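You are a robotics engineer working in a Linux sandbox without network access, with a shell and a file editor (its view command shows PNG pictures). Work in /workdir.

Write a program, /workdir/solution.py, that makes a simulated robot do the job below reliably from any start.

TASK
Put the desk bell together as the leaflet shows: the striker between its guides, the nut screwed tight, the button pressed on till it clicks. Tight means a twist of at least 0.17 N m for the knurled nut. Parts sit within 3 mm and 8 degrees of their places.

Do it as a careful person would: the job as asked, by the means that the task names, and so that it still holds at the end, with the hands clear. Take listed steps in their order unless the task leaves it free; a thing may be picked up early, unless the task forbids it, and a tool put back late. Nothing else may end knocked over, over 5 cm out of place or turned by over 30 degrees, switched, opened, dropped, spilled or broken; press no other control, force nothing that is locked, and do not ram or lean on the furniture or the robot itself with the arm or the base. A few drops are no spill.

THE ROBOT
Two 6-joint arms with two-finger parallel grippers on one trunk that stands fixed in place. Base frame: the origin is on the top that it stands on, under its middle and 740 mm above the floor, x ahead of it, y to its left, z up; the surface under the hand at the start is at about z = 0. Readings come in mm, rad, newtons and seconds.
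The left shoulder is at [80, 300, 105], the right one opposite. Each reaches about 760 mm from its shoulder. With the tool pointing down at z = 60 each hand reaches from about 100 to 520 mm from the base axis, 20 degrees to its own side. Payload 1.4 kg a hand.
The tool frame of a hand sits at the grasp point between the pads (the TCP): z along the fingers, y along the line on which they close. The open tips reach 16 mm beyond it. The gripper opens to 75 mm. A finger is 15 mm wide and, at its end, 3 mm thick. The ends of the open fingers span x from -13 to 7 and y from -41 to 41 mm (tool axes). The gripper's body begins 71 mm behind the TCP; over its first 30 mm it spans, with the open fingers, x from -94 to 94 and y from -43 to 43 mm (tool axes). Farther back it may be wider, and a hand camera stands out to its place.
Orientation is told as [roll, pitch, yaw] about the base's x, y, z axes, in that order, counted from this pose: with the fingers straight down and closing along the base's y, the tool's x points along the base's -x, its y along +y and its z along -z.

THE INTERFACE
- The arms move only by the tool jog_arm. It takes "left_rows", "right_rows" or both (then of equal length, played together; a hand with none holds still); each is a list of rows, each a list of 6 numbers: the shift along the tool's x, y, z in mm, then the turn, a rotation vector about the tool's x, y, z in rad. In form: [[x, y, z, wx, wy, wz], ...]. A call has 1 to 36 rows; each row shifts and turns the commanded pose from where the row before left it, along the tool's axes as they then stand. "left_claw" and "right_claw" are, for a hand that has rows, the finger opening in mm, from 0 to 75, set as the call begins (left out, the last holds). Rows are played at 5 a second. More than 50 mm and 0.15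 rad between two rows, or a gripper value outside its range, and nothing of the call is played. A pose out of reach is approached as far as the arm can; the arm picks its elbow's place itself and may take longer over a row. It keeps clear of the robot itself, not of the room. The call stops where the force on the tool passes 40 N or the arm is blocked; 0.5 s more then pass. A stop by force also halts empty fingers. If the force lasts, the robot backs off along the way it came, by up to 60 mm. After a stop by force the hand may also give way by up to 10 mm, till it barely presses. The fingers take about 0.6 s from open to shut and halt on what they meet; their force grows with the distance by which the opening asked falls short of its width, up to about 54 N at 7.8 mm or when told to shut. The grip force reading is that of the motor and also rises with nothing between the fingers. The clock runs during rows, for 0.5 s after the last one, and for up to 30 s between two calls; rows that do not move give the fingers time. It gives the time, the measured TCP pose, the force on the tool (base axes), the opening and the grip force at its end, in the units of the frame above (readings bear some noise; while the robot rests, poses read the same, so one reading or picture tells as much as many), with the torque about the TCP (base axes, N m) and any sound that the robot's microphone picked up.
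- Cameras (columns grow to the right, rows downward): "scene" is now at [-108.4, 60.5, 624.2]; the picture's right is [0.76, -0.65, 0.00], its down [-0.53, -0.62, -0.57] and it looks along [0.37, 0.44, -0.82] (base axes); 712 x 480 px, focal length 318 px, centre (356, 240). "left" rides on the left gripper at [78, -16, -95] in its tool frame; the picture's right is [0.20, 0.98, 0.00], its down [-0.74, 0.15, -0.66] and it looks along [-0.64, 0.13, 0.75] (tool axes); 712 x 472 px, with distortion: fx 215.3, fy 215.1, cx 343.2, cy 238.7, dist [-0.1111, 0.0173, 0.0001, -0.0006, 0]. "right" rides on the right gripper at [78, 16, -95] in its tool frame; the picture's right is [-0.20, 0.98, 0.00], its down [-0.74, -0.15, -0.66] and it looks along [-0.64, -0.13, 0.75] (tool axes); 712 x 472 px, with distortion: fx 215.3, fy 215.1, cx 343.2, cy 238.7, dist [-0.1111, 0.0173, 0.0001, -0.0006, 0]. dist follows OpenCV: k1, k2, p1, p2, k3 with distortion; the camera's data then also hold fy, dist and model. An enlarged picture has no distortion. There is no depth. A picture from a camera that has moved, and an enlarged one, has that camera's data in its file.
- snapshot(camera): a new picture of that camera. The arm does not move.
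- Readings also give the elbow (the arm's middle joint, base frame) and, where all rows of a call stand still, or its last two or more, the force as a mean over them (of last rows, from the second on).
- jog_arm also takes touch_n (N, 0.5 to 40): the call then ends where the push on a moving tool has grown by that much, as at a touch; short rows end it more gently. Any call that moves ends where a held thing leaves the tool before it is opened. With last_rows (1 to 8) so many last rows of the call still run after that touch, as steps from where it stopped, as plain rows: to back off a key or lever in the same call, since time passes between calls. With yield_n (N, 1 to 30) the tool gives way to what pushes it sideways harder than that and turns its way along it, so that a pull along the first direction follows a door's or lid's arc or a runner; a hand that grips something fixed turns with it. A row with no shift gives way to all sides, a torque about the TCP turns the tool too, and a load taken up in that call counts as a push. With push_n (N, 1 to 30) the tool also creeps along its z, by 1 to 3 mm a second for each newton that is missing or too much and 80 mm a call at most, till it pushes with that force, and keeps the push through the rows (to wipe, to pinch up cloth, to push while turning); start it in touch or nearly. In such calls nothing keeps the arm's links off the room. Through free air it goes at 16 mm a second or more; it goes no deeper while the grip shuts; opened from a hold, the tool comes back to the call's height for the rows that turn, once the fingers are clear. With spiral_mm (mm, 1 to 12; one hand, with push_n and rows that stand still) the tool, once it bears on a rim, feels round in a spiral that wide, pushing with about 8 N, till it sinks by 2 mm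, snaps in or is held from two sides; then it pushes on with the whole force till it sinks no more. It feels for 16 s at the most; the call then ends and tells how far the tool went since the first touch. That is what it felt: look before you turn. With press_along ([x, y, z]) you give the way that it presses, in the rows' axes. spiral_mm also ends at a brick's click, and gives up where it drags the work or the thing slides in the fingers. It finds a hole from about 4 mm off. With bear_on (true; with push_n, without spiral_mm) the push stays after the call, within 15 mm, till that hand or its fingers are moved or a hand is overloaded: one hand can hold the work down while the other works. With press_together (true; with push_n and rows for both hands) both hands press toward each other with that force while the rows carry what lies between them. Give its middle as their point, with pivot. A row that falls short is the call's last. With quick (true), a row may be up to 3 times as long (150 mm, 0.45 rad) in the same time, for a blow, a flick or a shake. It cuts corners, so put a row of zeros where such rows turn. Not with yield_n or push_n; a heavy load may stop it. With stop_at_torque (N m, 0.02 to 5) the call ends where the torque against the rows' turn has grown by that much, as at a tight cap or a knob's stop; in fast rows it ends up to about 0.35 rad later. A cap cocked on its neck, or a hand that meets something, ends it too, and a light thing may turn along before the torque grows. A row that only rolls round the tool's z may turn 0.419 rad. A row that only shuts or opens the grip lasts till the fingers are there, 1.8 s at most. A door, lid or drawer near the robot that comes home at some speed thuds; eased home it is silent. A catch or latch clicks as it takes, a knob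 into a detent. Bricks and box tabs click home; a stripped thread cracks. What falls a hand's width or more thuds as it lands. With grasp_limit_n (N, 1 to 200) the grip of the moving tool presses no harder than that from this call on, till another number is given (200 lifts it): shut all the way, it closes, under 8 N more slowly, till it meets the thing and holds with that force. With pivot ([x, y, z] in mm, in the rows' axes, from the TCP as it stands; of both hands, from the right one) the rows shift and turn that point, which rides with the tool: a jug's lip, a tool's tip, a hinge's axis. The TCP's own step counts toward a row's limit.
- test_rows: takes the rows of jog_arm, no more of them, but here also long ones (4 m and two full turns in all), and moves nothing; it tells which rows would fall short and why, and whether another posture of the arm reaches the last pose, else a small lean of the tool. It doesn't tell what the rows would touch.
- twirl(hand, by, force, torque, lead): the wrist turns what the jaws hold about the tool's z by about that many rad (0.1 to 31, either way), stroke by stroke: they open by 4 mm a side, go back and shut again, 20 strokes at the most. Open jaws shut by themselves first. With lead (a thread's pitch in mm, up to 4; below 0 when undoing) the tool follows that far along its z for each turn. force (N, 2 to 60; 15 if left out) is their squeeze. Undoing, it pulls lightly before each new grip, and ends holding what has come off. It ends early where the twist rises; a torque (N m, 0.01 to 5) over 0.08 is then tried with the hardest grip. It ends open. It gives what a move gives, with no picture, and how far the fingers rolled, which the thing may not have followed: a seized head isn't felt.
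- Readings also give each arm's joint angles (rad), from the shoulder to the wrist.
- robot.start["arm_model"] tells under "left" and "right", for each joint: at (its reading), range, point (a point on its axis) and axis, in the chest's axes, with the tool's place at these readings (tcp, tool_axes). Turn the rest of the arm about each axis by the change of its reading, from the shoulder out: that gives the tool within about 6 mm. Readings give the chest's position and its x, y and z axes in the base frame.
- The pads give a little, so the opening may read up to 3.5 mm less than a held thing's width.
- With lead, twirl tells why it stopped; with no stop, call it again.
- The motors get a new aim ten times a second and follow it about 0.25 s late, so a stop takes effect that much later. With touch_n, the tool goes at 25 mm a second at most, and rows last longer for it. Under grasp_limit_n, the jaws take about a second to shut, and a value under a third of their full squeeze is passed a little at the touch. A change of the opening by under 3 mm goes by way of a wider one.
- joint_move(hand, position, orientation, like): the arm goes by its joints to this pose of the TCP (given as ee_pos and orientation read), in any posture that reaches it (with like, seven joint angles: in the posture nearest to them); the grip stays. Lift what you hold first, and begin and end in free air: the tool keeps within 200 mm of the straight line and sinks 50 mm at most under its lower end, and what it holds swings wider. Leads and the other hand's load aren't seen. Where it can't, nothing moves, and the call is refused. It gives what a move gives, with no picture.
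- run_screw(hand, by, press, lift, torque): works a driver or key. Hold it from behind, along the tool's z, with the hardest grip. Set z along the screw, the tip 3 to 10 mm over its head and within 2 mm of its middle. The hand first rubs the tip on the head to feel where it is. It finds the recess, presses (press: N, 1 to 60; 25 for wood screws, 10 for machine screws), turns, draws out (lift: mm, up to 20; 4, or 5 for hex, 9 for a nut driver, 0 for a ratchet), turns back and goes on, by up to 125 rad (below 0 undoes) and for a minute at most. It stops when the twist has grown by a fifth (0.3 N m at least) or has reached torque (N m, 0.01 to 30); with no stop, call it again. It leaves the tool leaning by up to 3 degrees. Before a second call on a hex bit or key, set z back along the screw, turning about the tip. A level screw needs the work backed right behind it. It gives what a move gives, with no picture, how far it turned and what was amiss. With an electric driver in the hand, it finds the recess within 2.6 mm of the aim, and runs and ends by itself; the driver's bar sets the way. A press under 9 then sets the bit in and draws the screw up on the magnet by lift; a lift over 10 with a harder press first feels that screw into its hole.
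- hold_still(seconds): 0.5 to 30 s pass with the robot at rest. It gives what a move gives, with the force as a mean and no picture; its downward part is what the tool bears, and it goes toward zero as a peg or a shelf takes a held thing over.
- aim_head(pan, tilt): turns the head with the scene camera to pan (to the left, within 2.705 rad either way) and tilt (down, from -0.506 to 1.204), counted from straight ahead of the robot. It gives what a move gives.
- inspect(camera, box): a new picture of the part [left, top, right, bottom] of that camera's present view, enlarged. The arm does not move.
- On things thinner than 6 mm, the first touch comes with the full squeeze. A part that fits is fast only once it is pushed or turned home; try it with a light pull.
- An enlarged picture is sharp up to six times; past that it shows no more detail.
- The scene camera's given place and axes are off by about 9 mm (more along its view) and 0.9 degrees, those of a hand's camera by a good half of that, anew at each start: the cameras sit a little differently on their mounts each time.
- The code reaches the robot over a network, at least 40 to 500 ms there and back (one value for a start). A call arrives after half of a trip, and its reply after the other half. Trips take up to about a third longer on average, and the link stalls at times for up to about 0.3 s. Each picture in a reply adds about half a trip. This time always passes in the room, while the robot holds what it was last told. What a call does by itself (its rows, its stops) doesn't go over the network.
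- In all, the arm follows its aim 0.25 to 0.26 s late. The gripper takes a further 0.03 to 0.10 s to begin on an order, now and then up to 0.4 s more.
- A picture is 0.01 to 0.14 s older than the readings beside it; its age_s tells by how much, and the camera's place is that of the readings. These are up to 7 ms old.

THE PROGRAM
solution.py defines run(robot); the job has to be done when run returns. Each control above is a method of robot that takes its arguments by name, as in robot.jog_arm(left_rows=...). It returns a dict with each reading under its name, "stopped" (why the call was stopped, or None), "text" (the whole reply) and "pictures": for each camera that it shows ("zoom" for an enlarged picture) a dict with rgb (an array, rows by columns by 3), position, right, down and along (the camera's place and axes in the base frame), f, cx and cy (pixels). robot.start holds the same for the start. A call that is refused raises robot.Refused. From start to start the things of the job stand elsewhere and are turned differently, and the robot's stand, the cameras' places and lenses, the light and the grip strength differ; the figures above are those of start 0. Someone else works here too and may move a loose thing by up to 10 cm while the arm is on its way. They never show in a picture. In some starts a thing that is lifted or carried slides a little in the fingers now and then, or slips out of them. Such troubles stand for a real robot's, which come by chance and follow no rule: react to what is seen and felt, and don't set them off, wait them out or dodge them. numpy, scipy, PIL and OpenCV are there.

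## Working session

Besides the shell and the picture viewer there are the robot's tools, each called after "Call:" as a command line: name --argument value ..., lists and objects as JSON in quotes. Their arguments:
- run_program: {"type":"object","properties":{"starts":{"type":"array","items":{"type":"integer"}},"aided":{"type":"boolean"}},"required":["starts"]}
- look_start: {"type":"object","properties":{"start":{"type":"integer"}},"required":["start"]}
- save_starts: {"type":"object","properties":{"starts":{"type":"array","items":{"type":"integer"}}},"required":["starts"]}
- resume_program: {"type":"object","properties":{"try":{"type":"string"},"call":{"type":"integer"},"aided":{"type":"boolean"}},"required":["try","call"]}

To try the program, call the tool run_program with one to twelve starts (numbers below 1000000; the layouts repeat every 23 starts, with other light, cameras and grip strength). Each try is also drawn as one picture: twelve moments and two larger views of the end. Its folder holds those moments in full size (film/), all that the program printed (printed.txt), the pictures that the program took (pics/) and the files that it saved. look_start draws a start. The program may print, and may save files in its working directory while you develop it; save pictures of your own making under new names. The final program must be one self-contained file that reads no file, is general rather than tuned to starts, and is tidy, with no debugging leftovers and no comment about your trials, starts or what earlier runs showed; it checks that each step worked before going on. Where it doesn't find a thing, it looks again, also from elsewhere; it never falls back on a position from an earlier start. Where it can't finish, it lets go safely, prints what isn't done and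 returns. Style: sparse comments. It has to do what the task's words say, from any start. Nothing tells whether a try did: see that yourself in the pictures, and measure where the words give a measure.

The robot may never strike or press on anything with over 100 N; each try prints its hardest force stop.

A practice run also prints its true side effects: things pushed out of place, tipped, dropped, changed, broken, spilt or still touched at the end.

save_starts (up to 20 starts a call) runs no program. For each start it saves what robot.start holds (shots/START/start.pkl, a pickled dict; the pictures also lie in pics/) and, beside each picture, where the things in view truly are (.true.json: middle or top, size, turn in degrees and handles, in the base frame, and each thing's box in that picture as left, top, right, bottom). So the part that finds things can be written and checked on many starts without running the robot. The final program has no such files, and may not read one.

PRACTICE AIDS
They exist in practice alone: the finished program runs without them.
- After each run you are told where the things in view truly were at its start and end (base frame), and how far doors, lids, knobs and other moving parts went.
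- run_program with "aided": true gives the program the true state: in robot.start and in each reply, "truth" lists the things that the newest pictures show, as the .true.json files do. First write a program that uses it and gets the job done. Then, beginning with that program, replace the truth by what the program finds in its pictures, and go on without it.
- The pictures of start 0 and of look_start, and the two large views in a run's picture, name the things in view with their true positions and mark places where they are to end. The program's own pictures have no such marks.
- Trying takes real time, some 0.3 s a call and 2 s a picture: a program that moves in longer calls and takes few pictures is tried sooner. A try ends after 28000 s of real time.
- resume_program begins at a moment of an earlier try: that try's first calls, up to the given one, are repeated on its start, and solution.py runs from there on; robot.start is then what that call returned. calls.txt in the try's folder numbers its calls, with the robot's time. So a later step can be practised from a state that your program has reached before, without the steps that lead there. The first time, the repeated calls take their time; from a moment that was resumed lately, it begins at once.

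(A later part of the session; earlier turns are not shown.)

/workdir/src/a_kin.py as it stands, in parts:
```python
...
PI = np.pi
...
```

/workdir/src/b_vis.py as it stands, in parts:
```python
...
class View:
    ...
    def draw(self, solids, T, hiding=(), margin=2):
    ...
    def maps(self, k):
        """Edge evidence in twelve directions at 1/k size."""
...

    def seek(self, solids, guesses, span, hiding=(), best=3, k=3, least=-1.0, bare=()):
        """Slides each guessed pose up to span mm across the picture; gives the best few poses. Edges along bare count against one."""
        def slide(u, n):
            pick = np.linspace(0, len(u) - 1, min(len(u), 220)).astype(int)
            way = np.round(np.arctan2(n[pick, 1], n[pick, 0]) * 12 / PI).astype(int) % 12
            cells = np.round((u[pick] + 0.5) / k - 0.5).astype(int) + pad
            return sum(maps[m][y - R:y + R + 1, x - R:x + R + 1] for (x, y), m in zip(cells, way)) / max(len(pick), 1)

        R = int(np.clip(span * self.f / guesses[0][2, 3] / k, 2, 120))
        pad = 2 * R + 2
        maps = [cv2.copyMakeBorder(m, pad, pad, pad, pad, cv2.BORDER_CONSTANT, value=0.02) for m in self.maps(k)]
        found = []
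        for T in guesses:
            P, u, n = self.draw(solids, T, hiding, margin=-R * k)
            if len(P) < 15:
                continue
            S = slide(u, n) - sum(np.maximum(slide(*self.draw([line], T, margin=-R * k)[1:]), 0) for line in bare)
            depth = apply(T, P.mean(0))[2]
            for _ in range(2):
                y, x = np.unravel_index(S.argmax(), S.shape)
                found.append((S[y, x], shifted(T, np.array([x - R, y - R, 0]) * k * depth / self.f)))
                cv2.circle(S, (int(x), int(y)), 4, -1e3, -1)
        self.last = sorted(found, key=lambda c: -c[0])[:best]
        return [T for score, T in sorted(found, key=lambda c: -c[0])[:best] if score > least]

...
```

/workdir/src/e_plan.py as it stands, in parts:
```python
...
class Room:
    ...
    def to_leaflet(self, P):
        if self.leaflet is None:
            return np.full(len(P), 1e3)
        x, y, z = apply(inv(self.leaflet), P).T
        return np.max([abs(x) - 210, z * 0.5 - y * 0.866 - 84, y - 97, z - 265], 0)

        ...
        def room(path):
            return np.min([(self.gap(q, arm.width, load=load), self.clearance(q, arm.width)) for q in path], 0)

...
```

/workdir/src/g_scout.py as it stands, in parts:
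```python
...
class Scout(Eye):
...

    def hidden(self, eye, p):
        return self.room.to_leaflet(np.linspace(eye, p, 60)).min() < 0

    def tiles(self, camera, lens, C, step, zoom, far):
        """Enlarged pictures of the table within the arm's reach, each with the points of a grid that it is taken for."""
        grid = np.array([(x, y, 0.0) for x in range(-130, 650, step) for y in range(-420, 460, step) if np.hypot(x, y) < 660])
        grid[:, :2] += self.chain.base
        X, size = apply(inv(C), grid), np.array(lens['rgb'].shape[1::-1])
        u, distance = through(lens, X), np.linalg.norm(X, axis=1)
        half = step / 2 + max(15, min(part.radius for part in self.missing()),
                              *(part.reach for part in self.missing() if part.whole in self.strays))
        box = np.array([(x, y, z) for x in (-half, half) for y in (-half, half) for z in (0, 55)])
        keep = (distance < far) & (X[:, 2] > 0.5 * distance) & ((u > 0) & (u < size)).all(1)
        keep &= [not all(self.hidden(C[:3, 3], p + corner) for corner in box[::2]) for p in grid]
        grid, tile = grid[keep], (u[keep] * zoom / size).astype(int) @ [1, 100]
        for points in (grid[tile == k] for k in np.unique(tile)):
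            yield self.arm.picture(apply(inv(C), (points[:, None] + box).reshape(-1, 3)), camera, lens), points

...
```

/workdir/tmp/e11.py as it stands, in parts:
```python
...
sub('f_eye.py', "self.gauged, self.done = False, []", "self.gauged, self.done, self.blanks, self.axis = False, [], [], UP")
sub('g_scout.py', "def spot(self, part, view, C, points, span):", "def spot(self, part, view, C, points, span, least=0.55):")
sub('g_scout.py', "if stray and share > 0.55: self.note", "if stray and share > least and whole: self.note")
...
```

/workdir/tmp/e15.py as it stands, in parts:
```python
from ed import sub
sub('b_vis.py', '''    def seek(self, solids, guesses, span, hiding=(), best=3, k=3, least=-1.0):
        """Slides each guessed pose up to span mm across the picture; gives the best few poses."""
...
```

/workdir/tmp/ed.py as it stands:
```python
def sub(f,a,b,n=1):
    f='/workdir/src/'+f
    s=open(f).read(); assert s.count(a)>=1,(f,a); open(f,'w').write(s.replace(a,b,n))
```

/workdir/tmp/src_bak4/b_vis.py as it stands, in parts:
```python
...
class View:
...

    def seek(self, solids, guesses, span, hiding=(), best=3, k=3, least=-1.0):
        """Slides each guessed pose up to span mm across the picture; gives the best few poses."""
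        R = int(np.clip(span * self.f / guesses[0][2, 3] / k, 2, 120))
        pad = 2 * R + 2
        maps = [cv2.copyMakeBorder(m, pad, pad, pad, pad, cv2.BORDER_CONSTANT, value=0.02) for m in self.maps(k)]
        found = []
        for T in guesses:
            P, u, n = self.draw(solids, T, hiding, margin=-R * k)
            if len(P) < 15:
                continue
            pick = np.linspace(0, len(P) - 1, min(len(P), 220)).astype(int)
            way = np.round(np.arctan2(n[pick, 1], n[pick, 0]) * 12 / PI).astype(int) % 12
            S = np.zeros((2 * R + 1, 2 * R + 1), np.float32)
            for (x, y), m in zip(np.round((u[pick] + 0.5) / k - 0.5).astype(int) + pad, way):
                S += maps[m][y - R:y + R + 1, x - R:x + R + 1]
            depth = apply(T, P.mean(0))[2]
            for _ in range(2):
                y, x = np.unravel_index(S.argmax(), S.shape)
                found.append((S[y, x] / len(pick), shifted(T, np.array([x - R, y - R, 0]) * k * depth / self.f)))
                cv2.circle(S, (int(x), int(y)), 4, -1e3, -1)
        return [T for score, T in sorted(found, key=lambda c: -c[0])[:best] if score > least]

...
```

```bash
cd /workdir && cat src/h_job.py
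```

```text
CIRCUIT = ((125, 0, 0.2), (95, 0.9, 0), (90, 1.7, 0), (100, 1.3, 0.4), (90, 0, -0.15), (95, -1.0, 0.35), (88, -1.6, 0))
GLANCES = [(95, yaw, lean) for lean in (0.1, -0.2, 0.4, -0.5) for yaw in (0, 1.3, -1.3)]


class Job(Scout):
    def attempt(self, step, *args):
        try:
            step(*args)
        except Again as why:
            self.why = why
            self.note('AGAIN', None, None, why)
            self.back_off()
            return False
        return True

    def persist(self, step, *args):
        if not any(self.attempt(step, *args) for _ in range(14)):
            raise Failed(self.why)

    def back_off(self):
        arm = self.arm
        if self.held and self.empty():
            self.note('lost', None, None, self.held.name, arm.width, arm.tool[:3, 3])
            self.lose()
        if arm.adrift:
            arm.rest()
        low = apply(arm.tool, [TIP, *self.load()])[:, 2].min()
        links = self.room.raised(arm.tool, min(85 - low, 45))
        if low < 80 and links is not None:
            arm.follow(arm.swing(arm.links, links, 60))

    def empty(self):
        return self.arm.width < max(self.grip.width - 4, 1)

    def near(self, thing, p):
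        return thing in self.places and np.linalg.norm(self.places[thing][:2, 3] - p[:2]) < 10

    def lose(self):
        """Enters where a part that has left the fingers may have come down."""
        part, p = self.held.whole, apply(self.arm.tool @ self.hold, UP * self.held.entry)
        self.grip, self.traces[part] = None, p
        self.strays.add(part)
        if self.near(FOOT, p):
            self.built[part] = part.seat + 5 * (part is NUT)
        elif self.near(PEGS.get(part), p):
            self.places[part] = shifted(self.places[PEGS[part]], UP * part.rest)

    def move(self, T, speed=50, free=True):
        if not self.arm.line(T, speed, free=free) and np.linalg.norm((self.arm.tool - T)[:3, 3]) > 5:
            raise Again('the arm was stopped')

    def confirm(self, part, doubt, view=None):
        """Sights a part; the step is begun anew where it has been moved."""
        was = self.places[part]
        if not (self.sight(part, doubt, view) or self.sight(part, doubt + 15)):
            self.traces[part.whole] = self.places.pop(part)[:3, 3]
            raise Again(f'the {part.name} is not where it was')
        if np.linalg.norm((self.places[part] - was)[:2, 3]) > doubt + 8:
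            raise Again(f'the {part.name} has moved')

    def visit(self, part, vantages):
        """Looks at a part from the first of these vantages that the arm can take."""
        self.locate(part.whole)
        self.spread(min(75, 2 * part.radius + 16))
        poses = (self.vantage(self.places[part][:3, 3], part, *vantage) for vantage in vantages)
        T = next((T for T in poses if T is not None), None)
        if T is None:
            raise Again(f'the hand can not get over the {part.name}')
        self.travel(T)
        if not self.gauged:
            self.gauge_fingers()
        self.confirm(part, 35 if part in self.unsure else 10)

    def identify(self, form):
        """Tells how a fallen part lies, from close looks from several sides."""
        part, p, matches = form.whole, apply(self.places.pop(form), form.middle) * [1, 1, 0], []
        self.unsure.remove(form)
        self.traces[part] = p
        self.spread(5)
        for T in itertools.islice((T for glance in GLANCES for T in [self.vantage(p, part, *glance)] if T is not None), 3):
            self.travel(T)
            C = self.arm.camera
            view = self.arm.picture(apply(inv(C), p + corners(form, 25)))
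            for way in (way for way in self.missing() if way.whole is part):
                matches += sorted(self.spot(way, view, C, [p], 22, 0.4), key=lambda c: -c[0])[:1]
        self.note('identify', None, None, [(NAME[id(way)], round(share, 2)) for share, way, _ in matches])
        if not matches:
            self.blanks.append(p)
            raise Again(f'the {part.name} is not to be made out')
        _, form, W = max(matches, key=lambda c: c[0] + sum(share - 0.4 for share, way, _ in matches if way is c[1]))
        backwards = form in FALLS[NUT] and W[:3, 0] @ self.axis < 0
        self.places[form] = W @ upright(yaw=PI * backwards)
        self.confirm(form, 12)
        return form

    def calibrate(self):
        """Learns the arm's errors from the foot, seen from several sides."""
        seen = sum(self.attempt(self.visit, FOOT, [vantage]) for vantage in CIRCUIT)
        for vantage in CIRCUIT:
            seen += seen < 5 and self.attempt(self.visit, FOOT, [vantage])
        self.note('body', None, None, seen, self.body.x[:27] * 1000)
        if seen < 3:
            raise Failed('the hand could not be measured against the foot')

    def meeting(self, part):
        """The height on the bell at which a part first meets it."""
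        return PLUNGER.seat + PLUNGER.height if part is BUTTON else POST_TOP

    def bell_stance(self, grip):
        part = grip.part
        rise = self.meeting(part) + 12 - part.entry - part.seat
        return grip.fits and self.room.stance(self.on_bell(part.seat), grip.level, rise, part.round, 1.4, [FOOT, part])

    def table_stance(self, W, grip):
        under = [thing for thing in (FOOT, *PEGS.values()) if self.near(thing, W[:3, 3])]
        return self.room.stance(W, grip, 28, grip.part.round, skip=[grip.part] + under)

    def righting(self, grip):
        """A stance for letting go of a fallen part so that it tips upright, or from its head onto its side."""
        part, options = grip.part, []
        for tilt in TILTS:
            H, release = in_hand(tilt, 0), copy.copy(grip)
            up = (inv(H) @ grip.pose @ part.pose)[2, 2]
            gain = lean_of(part.pose) - np.arccos(abs(up) if part.whole in (SPACER, WASHER) else up)
            if gain > 1.05:
                release.pose = in_hand(tilt, -grip.height(inv(H)))
                stances = (self.room.stance(upright(spot), release, 28, True, skip=[part]) for spot in self.free_spots(part)[:30:6])
                options += [(cost + 8 * (PI / 2 - gain), T) for cost, T in itertools.islice(filter(None, stances), 1)]
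        return min(options, key=lambda c: c[0], default=None)

    def onward(self, grip):
        """The stance that follows on a pick."""
        return self.righting(grip) if grip.part.toppled else self.bell_stance(grip.restated())

    def choose(self, options, then):
        """The best grip and tool pose on a standing part among those that also have the stance that `then` gives."""
        best = None
        for grip in options:
            if best and grip.cost > best[0]:
                break
            W = self.places[grip.part]
            put = self.room.stances(W, grip, 28, grip.part.round) and then(grip)
            take = put and self.table_stance(W, grip)
            if take and (not best or grip.cost + take[0] + put[0] < best[0]):
                best = grip.cost + take[0] + put[0], grip, take[1]
        return best and best[1:]

    def free_spots(self, part):
        """Clear places within the patch of table that things have stood on, those best for the arm first."""
        stood = {**{other.whole: W[:3, 3] for other, W in self.places.items()}, **self.taken}
        patch = cv2.convexHull(np.float32([np.zeros(2), self.chain.base] + [p[:2] for p in stood.values()]))
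        spots = np.array([np.r_[self.chain.base + r * np.array([np.cos(a), np.sin(a)]), 0]
                          for r in range(150, 430, 20) for a in np.arange(-1.5, 1.3, 0.08)])
        gaps = [self.room.to_leaflet(spots) - 40, np.linalg.norm(spots, axis=1) - 130]
        gaps += [np.linalg.norm((spots - W[:3, 3])[:, :2], axis=1) - other.reach for other, W in self.places.items() if other is not part]
        if WASHER in stood and PLUNGER in stood:
            gaps.append(to_segment(spots, stood[WASHER], stood[PLUNGER]) - 40)
        found = [(abs(self.chain.polar(p)[0] - 270) + 3 * max(80 - gap, 0), p) for p, gap in zip(spots, np.min(gaps, 0))
                 if gap > 25 + part.reach and cv2.pointPolygonTest(patch, (p[0], p[1]), False) > 0]
        return [p for _, p in sorted(found, key=lambda c: c[0])]

    def halts(self, part):
        """Poses on the table from which a part could be taken to the bell."""
        wanted = list(itertools.islice(filter(self.onward, grips(part)), 4))
        for spot in self.free_spots(part)[:30:5] if part is not PLUNGER else ():
            options = []
            for yaw in [0] if part.round else np.arange(18) * PI / 9:
                S = upright(spot, yaw)
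                options += [(g.cost + stance[0], yaw) for g in wanted for stance in [self.table_stance(S, g)] if stance]
            for yaw in dict.fromkeys(yaw for _, yaw in sorted(options)):
                yield upright(spot, yaw)

    def ferry(self, part):
        """Moves a part that no grip can take straight to the bell."""
        options = [g for g in grips(part) if self.room.stances(self.places[part], g, 28, part.round)]
        for S in self.halts(part) if options else ():
            plan = self.choose(options, lambda g: self.table_stance(S, g.level))
            if plan:
                self.pick(part, *plan)
                self.set_down(S)
                return True

    def set_down(self, S):
        stance = self.table_stance(S, self.grip)
        if not stance:
            raise Again(f'the {self.held.name} can not be set down there')
        self.lower(stance[1], S[2, 3])

    def lower(self, T, level=0.0):
        """Takes the tool to T, lowers the held part to that level, lets go and draws back."""
        arm, part, S, floor = self.arm, self.held, T @ self.hold, upright(UP * level)
        self.travel(backed(T, floor, 25))
        self.check_hold()
        self.move(backed(S @ inv(self.hold), floor, 4), 30)
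        arm.sink(self.hold[:3, 3], self.grip.height(arm.tool, level) + 1.5)
        W = arm.tool @ self.hold
        self.let_go()
        self.traces[part.whole], self.axis = W[:3, 3], (W @ part.pose)[:3, 2]
        if lean_of(W) < 0.5:
            self.places[part] = upright([*W[:2, 3], level], yaw_of(W))
        self.move(backed(arm.tool, floor, part.height + 12))

    def reach_round(self, grip):
        """Lowers the open fingers round a standing part until they are lined up with it."""
        arm, part, point = self.arm, grip.part, apply(grip.pose, grip.point)
        for rise in (min(part.height - grip.point[2] + 10, 22), -0.3):
            self.move(backed(self.places[part] @ inv(grip.pose), self.places[part], rise))
            self.confirm(part, 3)
        for _ in range(3):
            miss = apply(self.places[part], grip.point) - apply(arm.tool, point)
            across = arm.tool[:3, 1] @ (miss * [1, 1, 0])
            self.note('miss', None, None, miss, across)
            if not -(0.8 if grip.thin else 1.5) < miss[2] < 3.5:
                arm.sink(point, -miss[2] + 0.5 * np.sign(-miss[2]))
            elif abs(across) > 1.2 or np.linalg.norm(miss[:2]) > 2.5:
                arm.centre(point, apply(arm.tool, point) + miss * [1, 1, 0], 0.8)
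            else:
                break
            self.confirm(part, 3)

    def pick(self, part, grip, T):
        arm = self.arm
        self.note('grip', None, None, NAME[id(part)], grip.tilt, grip.width, grip.level is not grip, self.chain.rough(T))
        W = self.places[part] = T @ grip.pose
        self.room.tried.append(T)
        self.spread(grip.opening)
        self.travel(backed(T, W, 28))
        self.confirm(part, 6)
        self.reach_round(grip)
        self.note('before', None, None, (inv(grip.pose) @ inv(arm.tool) @ self.places[part])[:3, 3])
        arm.grip(0, 6, grasp_limit_n=part.squeeze)
        self.note('shut', None, None, arm.width, arm.reply['left_gripper_force'])
        if abs(arm.width + 1 - grip.width) > 3:
            arm.grip(grip.opening)
            raise Again(f'the fingers missed the {part.name}')
        self.room.tried.clear()
        self.taken.setdefault(part.whole, self.places[part][:3, 3])
        if part in PEGS:
            self.places.setdefault(PEGS[part], upright(self.taken[part] * [1, 1, 0]))
        grip.pose, grip.level = inv(arm.tool) @ self.places.pop(part), grip
        self.grip, self.looks, self.clear, self.body.thing = grip, 0, 0.0, None
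        if part is PLUNGER:
            grip.pose, self.looks = self.between_pads(grip.pose), 3
        else:
            self.look_in_hand()
        self.move(backed(arm.tool, W, 26), 40)
        self.check_hold()

    def check_hold(self, view=None):
        if self.empty() or not self.look_in_hand(view):
            raise Again(f'the {self.held.name} is not held as it was')

    def let_go(self):
        self.arm.grip(self.grip.width + 10, 2)
        self.grip = None

    def look_at_work(self, doubt=2):
        """Gives the held part's pose in the bell's frame."""
        view = self.frame(FOOT, doubt)
        self.check_hold(view)
        self.confirm(FOOT, doubt, view)
        return inv(self.places[FOOT]) @ self.arm.tool @ self.hold

    def over(self, height, turn):
        return self.on_bell(height, turn) @ inv(self.hold)

    def thread(self, part, turn):
        """Lines the held part up with the post and lowers it until it has entered."""
        arm, meet = self.arm, self.meeting(part) - part.entry
        for _ in range(4):
            self.move(self.over(meet + 5, turn), 25)
            for _ in range(5):
                self.look_at_work()
                point, target = apply(self.hold, UP * part.entry), apply(self.places[FOOT], UP * self.meeting(part))
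                miss = arm.aside(point, target)
                self.note('aside', None, None, miss, 'gap', (apply(arm.tool, point) - target)[2], 'lean', np.degrees((arm.tool @ self.hold)[:2, 2]))
                if np.linalg.norm(miss) < 0.55 or lean_of(arm.tool @ self.hold) > 0.1:
                    break
                gap = (apply(arm.tool, point) - target)[2]
                if gap < 1.5:
                    arm.sink(point, gap - 4)
                arm.centre(point, target, 0.35, self.over(meet, turn)[:3, :3] if part is STRIKER else None)
                self.note('centred', None, None, arm.aside(point, target))
            if np.linalg.norm(miss) >= 0.55:
                continue
            arm.sink(point, (apply(arm.tool, point) - target)[2] + (9 if part is PLUNGER else 6))
            self.body.touched(0.3)
            P = self.look_at_work()
            self.note('entered', None, None, apply(P, UP * part.entry) - UP * self.meeting(part), arm.reply['left_wrist_force'])
            if apply(P, UP * part.entry)[2] < self.meeting(part) - (4.5 if part is PLUNGER else 2.2) or part is BUTTON:
                return
            if part is PLUNGER:
                eye = apply(inv(self.places[FOOT]), arm.camera[:3, 3])
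                deeper = np.clip((eye[2] - POST_TOP + 0.3) / (eye[2] - P[2, 3]), 0.96, 1.04)
                self.grip.pose = self.body.mount @ at_depths(inv(self.body.mount) @ self.hold, np.zeros(3), [deeper])[0]
        raise Again(f'the {part.name} did not go on')

    def put_on(self, part):
        arm = self.arm
        stance = self.onward(self.grip)
        if not stance:
            S = next((S for S in self.halts(self.held) if self.table_stance(S, self.grip)), None)
            if S is not None:
                self.set_down(S)
            raise Again(f'the {part.name} has to be gripped anew')
        if self.held.toppled:
            self.lower(stance[1])
            raise Again(f'the {part.name} had to be stood up')
        self.grip = self.grip.restated()
        turn = yaw_of(inv(self.places[FOOT]) @ stance[1] @ self.hold)
        self.travel(self.over(max(self.meeting(part) - part.entry, POST_TOP) + 11, turn))
        self.look_at_work(8)
        arm.clicked = False
        self.thread(part, turn)
        if part is BUTTON:
            self.press((6, 11, 16))
        elif part is not NUT:
            if part is STRIKER:
                self.move(self.over(part.seat + 10, turn), 30, False)
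                P = self.look_at_work()
                self.note('yaw', None, None, np.degrees(yaw_of(P)), apply(P, [[0, 0, 0], HAMMER]))
            tips = apply(inv(self.hold), self.grip.pads())[:, 2].min()
            self.move(self.over(max(part.seat - 0.5, POST_TOP + 2 - tips if part is PLUNGER else 0), turn), 30, False)
        self.body.touched(0.5)
        if not (part is BUTTON and arm.clicked):
            entry = apply(self.look_at_work(), UP * part.entry)
            self.note('seated', None, None, entry, part.seat + part.entry, arm.reply['left_wrist_force'])
            if entry[2] > min(part.seat + part.entry + 11, self.meeting(part) - 2) or np.linalg.norm(entry[:2]) > 5:
                raise Again(f'the {part.name} did not go down')
        self.let_go()
        self.built[part] = part.seat + 5 * (part is NUT)
        self.move(shifted(arm.tool, UP * max(10, self.meeting(part) + 8 - apply(arm.tool, TIP)[2])))

    def seat_of(self, part):
        """Height and turn of a part on the bell, or None."""
        view = self.frame(FOOT, 3)
        self.confirm(FOOT, 3, view)
        return self.look_on_bell(part, view, self.built[part] + np.arange(-6 if part is NUT else -2, 7, 2))

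    def check_seat(self, part):
        """Makes sure that a part is home; one that isn't is entered as waiting again."""
        seen = FOOT in self.places and self.seat_of(part)
        for vantage in CIRCUIT:
            if seen and self.home(part, *seen):
                return
            if self.attempt(self.visit, FOOT, [vantage]):
                before, seen = seen, self.seat_of(part)
                if before and seen and not self.home(part, *seen):
                    break
        del self.built[part]
        if seen:
            missed_thread = part is NUT and seen[0] < NUT.seat + 2
            self.places[UPTURNED_NUT if missed_thread else part] = self.on_bell(*seen)
        raise Again(f'the {part.name} does not sit right')

    def home(self, part, height, turn):
        return abs(height - self.built[part]) < {NUT: 3, BUTTON: 5}.get(part, 2.5) and (part is not STRIKER or abs(turn) < 0.14)

    def press(self, forces):
        """Presses down on the bell's axis, harder and harder, until it clicks."""
        arm = self.arm
        point, start = apply(self.places[FOOT], UP * BUTTON.seat), arm.links
        for force in forces:
            if not arm.clicked:
                arm.play(arm.bearing([start] * 3, point, [force - 2.5, force]))
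                self.note('press', None, None, force, arm.reply['left_wrist_force'], apply(inv(self.places[FOOT]) @ arm.tool, TIP), arm.clicked)
        arm.relax()

    def press_home(self):
        """Presses the button with the shut fingertips."""
        arm, top = self.arm, BUTTON.seat + BUTTON.height
        self.locate(FOOT)
        plans = ((in_hand(grip.tilt, 0), self.bell_stance(grip)) for grip in grips(BUTTON))
        tips, stance = next((plan for plan in plans if plan[1]), (None, None))
        if not stance:
            raise Failed('the button is out of reach')
        turn = yaw_of(inv(self.places[FOOT]) @ stance[1] @ tips)
        self.spread(3)
        self.travel(self.on_bell(top + 22, turn) @ inv(tips))
        self.confirm(FOOT, 8)
        self.move(self.on_bell(top + 9, turn) @ inv(tips), 30)
        self.confirm(FOOT, 3)
        arm.centre(tips[:3, 3], apply(self.places[FOOT], UP * top), 0.8)
        arm.sink(tips[:3, 3], (arm.tool @ tips)[2, 3] - top - 1)
        self.press((6, 11, 16, 20, 24))
        self.body.touched(0.5)
        self.move(shifted(arm.tool, UP * 15))
        if not arm.clicked:
            raise Again('the button did not click')

    def sweep(self):
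        """The grip on the nut that gives the hand its longest stroke, with that stroke's middle and length."""
        arm, axis, best = self.arm, apply(self.places[FOOT], UP * NUT.seat), (-np.inf, None)
        turns = self.chain.polar(axis)[1] + PI - yaw_of(self.places[FOOT]) + np.arange(15, -16, -1) * 0.2
        for grip in sorted((Grip(NUT, tilt) for tilt in TILTS), key=lambda grip: grip.cost):
            path = {turn: self.chain.rough(self.on_bell(NUT.seat + 1, turn) @ inv(grip.pose)) for turn in turns}
            free = [t for t, q in path.items() if arm.slack(q) > 0.03 and q[2] > 0.7 and self.room.gap(q, 38, [FOOT]) > 0]
            if len(free) > 2 and len(free) - 6 * grip.cost > best[0]:
                aims = arm.bearing([path[t] for t in free[:1] + free], axis, 24)
                free = [t for t, aim in zip(free, aims) if self.room.clearance(aim + self.body.x[:6], 38) > 5]
                for run in (list(run) for ok, run in itertools.groupby(turns, lambda t: t in free) if ok):
                    if len(run) > 2 and len(run) - 6 * grip.cost > best[0]:
                        best = len(run) - 6 * grip.cost, (grip, (run[0] + run[-1]) / 2, run[0] - run[-1])
        if not best[1]:
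            raise Failed('the nut is out of reach')
        return best[1]

    def arc(self, T, angles):
        return [self.chain.solve(self.on_bell(0, a) @ inv(self.places[FOOT]) @ T) for a in angles]

    def round_nut(self, grip, level, middle, turn):
        """Takes the open fingers round the nut to that turn from the middle of their sweep."""
        now = wrap(yaw_of(inv(self.places[FOOT]) @ self.arm.tool @ grip.pose) - middle)
        ease = 0.5 - 0.5 * np.cos(np.linspace(0, PI, int(abs(turn - now) / 0.09) + 4))
        self.arm.follow(self.arc(self.on_bell(level, middle + now) @ inv(grip.pose), (turn - now) * ease[1:]))

    def stroke(self, grip, level, angle):
        """Grips the nut and turns it, bearing on it so that the foot stays put. True once the twist is high."""
        arm, grasp, axis = self.arm, grip.pose[:3, 3], apply(self.places[FOOT], UP * level)
        miss = axis - apply(arm.tool, grasp)
        for _ in range(3):
            arm.centre(grasp, axis, 0.6)
            high = (apply(arm.tool, grasp) - axis)[2]
            if abs(high) < 1.5:
                break
            arm.sink(grasp, high)
        self.note('regrip', None, None, miss, axis - apply(arm.tool, grasp))
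        if abs(arm.grip(0, 5, grasp_limit_n=200) + 1 - grip.width) > 3:
            arm.grip(38)
            raise Again('the fingers missed the nut')
        path = self.arc(arm.tool, np.r_[0, 0, np.arange(0, -angle - 0.01, -0.1)])
        aims = arm.bearing(path, axis, np.r_[10, np.full(len(path) - 2, 18)])
        twists, rows, done, tight = [0], 2, True, False
        while aims and done and not tight:
            done, aims = arm.play(aims[:rows]), aims[rows:]
            twists.append(arm.reply['left_ft_torque'][2])
            tight = twists[-1] > 0.42 or min(twists[-3:]) > 0.32
            rows = 1 if twists[-1] > 0.19 else 3 if self.built[NUT] < NUT.seat + 1.5 else 9
        self.note('twists', None, None, twists, arm.reply['left_wrist_force'], arm.width)
        arm.relax()
        arm.grip(38, 2)
        self.body.touched(0.7)
        return tight

    def screw(self):
        arm, level = self.arm, NUT.seat + 1
        self.locate(FOOT)
        self.spread(38)
        grip, middle, angle = self.sweep()
        self.note('sweep', None, None, grip.tilt, angle)
        self.travel(self.on_bell(level + 22, middle) @ inv(grip.pose))
        self.confirm(FOOT, 8)
        self.move(self.on_bell(level + 1, middle) @ inv(grip.pose), 30)
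        for _ in range(int(50 / angle) + 1):
            self.confirm(FOOT, 4)
            self.round_nut(grip, level, middle, angle / 2)
            seen = self.seat_of(NUT)
            self.built[NUT] = seen[0] if seen else self.built[NUT]
            if self.stroke(grip, level, angle):
                break
            self.built[NUT] = max(NUT.seat - 0.5, self.built[NUT] - 0.2 * angle)
        else:
            raise Failed('the nut does not get tight')
        self.built[NUT] = NUT.seat - 0.5
        if grip.tilt:
            self.round_nut(grip, level, middle, 0)
        self.move(shifted(arm.tool, UP * 20))
        seen = self.seat_of(NUT)
        if not seen or seen[0] > NUT.seat + 0.3:
            raise Again('the nut is not down')

    def take(self, part):
        part = self.locate(part)
        if part in self.unsure and part.whole in self.strays and part.whole in FALLS:
            part = self.identify(part)
        elif part in self.unsure:
            self.visit(part, GLANCES)
        self.spread(min(75, 2 * part.radius + 16))
        plan = self.choose(grips(part), self.onward)
        if plan:
            return self.pick(part, *plan)
        if not self.ferry(part):
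            raise Failed(f'the {part.name} is out of reach')
        raise Again(f'the {part.name} has to be gripped anew')

    def fit(self, part):
        if FOOT not in self.places or FOOT in self.unsure:
            self.visit(FOOT, GLANCES)
        if part not in self.built:
            if not self.held:
                self.take(part)
            self.put_on(part)
        self.check_seat(part)
        self.done.append(part)

    def work(self):
        if not self.gauged:
            self.persist(self.search_with_head)
            self.calibrate()
            self.attempt(self.search_with_hand, ORDER)
        for part in ORDER[len(self.done):]:
            self.mark('before' + part.name)
            self.persist(self.fit, part)
            if part is NUT:
                self.persist(self.screw)
        if not self.arm.clicked:
            self.persist(self.press_home)

    def leave(self):
        """Sets down what the hand still holds and takes the hand clear."""
        if self.held:
            spots = [self.taken[self.held]] * (self.held.rest > 0) + self.free_spots(self.held)[:40:8]
            any(self.attempt(self.set_down, upright(spot, yaw_of(self.arm.tool @ self.hold))) for spot in spots)
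        if not self.held:
            self.attempt(self.travel, self.station(self.chain.polar(self.arm.tool[:3, 3])[1], 230))
```

```bash
cd /workdir && cat tmp/ed.py tmp/rep.py tmp/w2.py && cat > tmp/e16.py <<'EOF'
from ed import sub
sub('b_vis.py', '''    def seek(self, solids, guesses, span, hiding=(), best=3, k=3, least=-1.0, bare=()):
        """Slides each guessed pose up to span mm across the picture; gives the best few poses. Edges along bare count against one."""
        def slide(u, n):
            pick = np.linspace(0, len(u) - 1, min(len(u), 220)).astype(int)
            way = np.round(np.arctan2(n[pick, 1], n[pick, 0]) * 12 / PI).astype(int) % 12
            cells = np.round((u[pick] + 0.5) / k - 0.5).astype(int) + pad
            return sum(maps[m][y - R:y + R + 1, x - R:x + R + 1] for (x, y), m in zip(cells, way)) / max(len(pick), 1)

''', '''    def seek(self, solids, guesses, span, hiding=(), best=3, k=3, least=-1.0):
        """Slides each guessed pose up to span mm across the picture; gives the best few poses."""
''')
sub('b_vis.py', '''            S = slide(u, n) - sum(np.maximum(slide(*self.draw([line], T, margin=-R * k)[1:]), 0) for line in bare)
''', '''            pick = np.linspace(0, len(u) - 1, min(len(u), 220)).astype(int)
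            way = np.round(np.arctan2(n[pick, 1], n[pick, 0]) * 12 / PI).astype(int) % 12
            cells = np.round((u[pick] + 0.5) / k - 0.5).astype(int) + pad
            S = sum(maps[m][y - R:y + R + 1, x - R:x + R + 1] for (x, y), m in zip(cells, way)) / len(pick)
''')
sub('b_vis.py', '''        self.last = sorted(found, key=lambda c: -c[0])[:best]
''', '')
sub('g_scout.py', '''    def hidden(self, eye, p):
        return self.room.to_leaflet(np.linspace(eye, p, 60)).min() < 0
''', '''    def hidden(self, eye, P, margin=0):
        rays = np.linspace(eye, P, 60)
        return self.room.to_leaflet(rays.reshape(-1, 3)).reshape(rays.shape[:-1]).min(0) < margin
''')
sub('g_scout.py', '''not all(self.hidden(C[:3, 3], p + corner) for corner in box[::2]) for p in grid]''', '''not self.hidden(C[:3, 3], p + box[::2]).all() for p in grid]''')
EOF
./py tmp/e16.py; diff <(sed -n '/def seek/,/def find/p' src/b_vis.py) <(sed -n '/def seek/,/def find/p' tmp/src_bak4/b_vis.py) && echo same; grep -n "plunger" runs/061_start410/log.txt | tail -40
```

```text
def sub(f,a,b,n=1):
    f='/workdir/src/'+f
    s=open(f).read(); assert s.count(a)>=1,(f,a); open(f,'w').write(s.replace(a,b,n))
import pickle, json, glob, numpy as np, sys, time, types
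from PIL import Image
src=''.join(open(f).read() for f in sorted(glob.glob('src/[a-h]_*.py')))
exec(src)
np.set_printoptions(precision=2, suppress=True, linewidth=200)
BY={p.name:p for p in [FOOT]+ORDER}
def zooms(run): return sorted(glob.glob(f'runs/{run}/pics/*zoom.png'))
def load_view(f):
    m=json.load(open(f[:-4]+'.json')); m['rgb']=np.array(Image.open(f).convert('RGB')); return View(m)
def mock(e,point=None):
    j=Job.__new__(Job)
    j.body=types.SimpleNamespace(mount=e['mount']); j.arm=types.SimpleNamespace(width=e['width'],camera=e['camera'])
    j.places={BY[k]:v for k,v in e['places'].items()}; j.built={BY[k]:BY[k].seat for k in e['built']}
    if e['held']:
        p=BY[e['held']]; hammer=p is STRIKER and e['width']<13
        j.grip=types.SimpleNamespace(part=p,pose=e['hold'],point=HAMMER*hammer+UP*((7.2 if hammer else p.tips)+3))
    else: j.grip=None
    return j
BY.update({p.name: p for p in PEGS.values()})
BY.update({p.name + str(i): f for p in FALLS for i, f in enumerate(FALLS[p])})
NAME = {id(p): k for k, p in BY.items()}
def crop(v, solids, T, size=560, draw=True, hiding=()):
    P,u,n=v.draw(solids,T,hiding); c=(u.min(0)+u.max(0))/2; r=(u.max(0)-u.min(0)).max()*0.6; s=size/(2*r)
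    im=cv2.warpAffine(v.rgb,np.array([[s,0,size/2-s*c[0]],[0,s,size/2-s*c[1]]]),(size,size),flags=cv2.INTER_CUBIC)
    if draw:
        for x in (u-c)*s+size/2: cv2.circle(im,(int(round(x[0])),int(round(x[1]))),1,(0,255,0),-1)
    return im
_zooms=zooms
def zooms(run): return [f for f in _zooms(run) if not f.split('/')[-1].startswith('000')]
import os
def zooms(run): return _zooms(run)[int(os.environ.get('OFF',0)):]
import pickle,base64,zlib,sys,re
src=''.join(open(f).read() for f in sorted(__import__('glob').glob('src/[a-h]_*.py')))+open('src/z_dev.py').read()
exec(src)
print=_print
Job.note=lambda *a:None
class Fake:
    class Refused(Exception): pass
    start=None
    def test_rows(self,**k): return {'text':''}
def load(run,cp): return restore(Fake(),open(f'runs/{run}/cp_{cp}.txt').read())
if __name__=='__main__':
  for run,cp,part in (('061_start410','beforeplunger',PLUNGER),('061_start409','beforenut',NUT)):
    job=load(run,cp); arm=job.arm
    print('leaflet',job.room.leaflet[:3,3],np.degrees(yaw_of(job.room.leaflet)),job.bias)
    def put(q): arm.q=q-job.body.offset(q); arm.aim=arm.q.copy()
    arm.width=min(75,2*part.radius+16)
    grip,T=job.choose(grips(part),job.onward); W=T@grip.pose
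    job.places.pop(part); job.grip=grip; arm.width=grip.width
    put(job.chain.solve(backed(T,W,26)))
    st=job.bell_stance(grip); turn=yaw_of(inv(job.places[FOOT])@st[1]@job.hold)
    B=job.over(max(job.meeting(part)-part.entry,POST_TOP)+11,turn)
    path=job.room.way(B,job.load())
    for q in path[::3]: print(apply(job.chain.fk(q)@job.hold,[0,0,0]),q,job.room.gap(q,arm.width,load=job.load()),job.room.clearance(q,arm.width))
11c11
<             pick = np.linspace(0, len(u) - 1, min(len(u), 220)).astype(int)
---
>             pick = np.linspace(0, len(P) - 1, min(len(P), 220)).astype(int)
13,14c13,15
<             cells = np.round((u[pick] + 0.5) / k - 0.5).astype(int) + pad
<             S = sum(maps[m][y - R:y + R + 1, x - R:x + R + 1] for (x, y), m in zip(cells, way)) / len(pick)
---
>             S = np.zeros((2 * R + 1, 2 * R + 1), np.float32)
>             for (x, y), m in zip(np.round((u[pick] + 0.5) / k - 0.5).astype(int) + pad, way):
>                 S += maps[m][y - R:y + R + 1, x - R:x + R + 1]
18c19
<                 found.append((S[y, x], shifted(T, np.array([x - R, y - R, 0]) * k * depth / self.f)))
---
>                 found.append((S[y, x] / len(pick), shifted(T, np.array([x - R, y - R, 0]) * k * depth / self.f)))
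423:1444.1 [292] plunger 0.254 False [358.45 698.38  11.13] 45.008 moved [0. 0. 0.] sur 0.000 scale 0.980
424:1444.1 [293] plunger 0.304 False [358.45 698.38  11.13] 45.008 moved [0. 0. 0.] sur 0.000 scale 0.885
425:1444.1 AGAIN the plunger is not where it was
426:1480.2 [294] match plunger0 0.623 [289.62 630.69   0.  ] True 1.163 [-0.19  0.09  0.01  0.17]
427:1480.2 [295] match plunger0 0.636 [288.79 629.85  -0.  ] True 1.165 [-0.19  0.09  0.01  0.17]
428:1480.2 [296] match plunger0 0.723 [353.69 695.43   0.  ] True 1.232 [-0.04 -0.01 -0.01  0.26]
429:1480.2 [297] match plunger0 0.686 [355.31 697.15   0.  ] True 1.194 [-0.04 -0.01 -0.01  0.26]
430:1480.2 [298] match plunger0 0.682 [374.22 716.25   0.  ] True 1.196 [-0.11 -0.02 -0.02  0.27]
431:1480.2 [299] match plunger0 0.714 [350.82 692.52   0.  ] True 1.212 [-0.03 -0.02 -0.01  0.28]
432:1480.2 [300] match plunger0 0.686 [566.48 685.74   0.  ] True 0.959 [ 0.43 -0.03 -0.01  0.25]
433:1480.2 [301] match plunger0 0.559 [552.75 689.34   0.  ] True 0.949 [ 0.67 -0.11 -0.03  0.3 ]
434:1480.2 found left plunger0 0.686 [566.48 685.74   0.  ] -13.763
436:1509.0 AGAIN the plunger is not to be made out
437:1520.0 [302] match plunger0 0.600 [370.53 713.43   0.  ] True 0.989 [-0.08 -0.01 -0.    0.46]
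438:1520.0 [303] match plunger0 0.602 [370.54 713.45   0.  ] True 0.992 [-0.08 -0.01 -0.    0.46]
439:1520.0 [304] match plunger0 0.604 [370.58 713.53   0.  ] True 1.002 [-0.09 -0.02 -0.01  0.47]
440:1520.0 [305] match plunger0 0.602 [370.49 713.4    0.  ] True 0.986 [-0.08 -0.03 -0.    0.46]
441:1520.0 [306] match plunger0 0.577 [370.49 713.47   0.  ] True 0.978 [-0.08 -0.02  0.    0.45]
442:1520.0 [307] match plunger0 0.554 [368.75 711.58   0.  ] True 0.997 [-0.09 -0.03 -0.01  0.46]
443:1520.0 [308] match plunger0 0.557 [366.73 709.91   0.  ] True 1.047 [-0.09 -0.07 -0.01  0.5 ]
444:1520.0 found left plunger0 0.604 [370.58 713.53   0.  ] -130.967
445:1530.4 [309] match plunger0 0.412 [369.58 706.28   0.  ] True 0.989 [ 0.11 -0.03 -0.01  0.19]
446:1530.4 [310] match plunger0 0.409 [369.55 706.22   0.  ] True 0.997 [ 0.11 -0.03 -0.01  0.19]
447:1530.4 [311] match plunger0 0.425 [358.96 700.69   0.  ] True 0.946 [-0.01  0.04  0.04  0.41]
448:1536.3 [312] match plunger0 0.453 [365.3  707.18   0.  ] True 0.980 [-0.07  0.02  0.01  0.44]
449:1545.6 [313] match plunger0 0.521 [387.5  730.98   0.  ] True 0.971 [-0.01 -0.01  0.    0.25]
450:1545.6 [314] match plunger0 0.419 [350.34 699.37   0.  ] True 1.032 [-0.31  0.2   0.06  0.26]
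451:1545.6 [315] match plunger0 0.520 [387.5  730.98   0.  ] True 0.971 [-0.01 -0.01  0.    0.25]
452:1545.6 identify [('plunger0', 0.43), ('plunger0', 0.45), ('plunger0', 0.52)]
453:1545.6 [316] plunger 0.372 False [387.5  730.98   0.  ] 46.176 moved [0. 0. 0.] sur 0.000 scale 1.173
454:1545.6 [317] plunger 0.364 False [387.5  730.98   0.  ] 46.176 moved [0. 0. 0.] sur 0.000 scale 1.065
455:1545.6 AGAIN the plunger is not where it was
456:1576.0 [318] match plunger0 0.619 [561.   749.11   0.  ] True 1.025 [ 1.4  -0.09 -0.07  0.22]
457:1576.0 [319] match plunger0 0.605 [572.87 747.45   0.  ] True 0.990 [ 1.12 -0.09 -0.01  0.23]
458:1576.0 [320] match plunger0 0.669 [620.08 737.31   0.  ] True 1.028 [ 0.76 -0.05 -0.01  0.24]
459:1576.0 [321] match plunger0 0.638 [584.28 744.55   0.  ] True 1.001 [ 0.82 -0.07 -0.02  0.24]
460:1576.0 [322] match plunger0 0.627 [560.51 750.09   0.  ] True 1.027 [ 1.4  -0.1  -0.03  0.22]
461:1576.0 found left plunger0 0.669 [620.08 737.31   0.  ] -13.116
463:1605.6 AGAIN the plunger is not to be made out
464:FAILED the plunger is not to be made out
```

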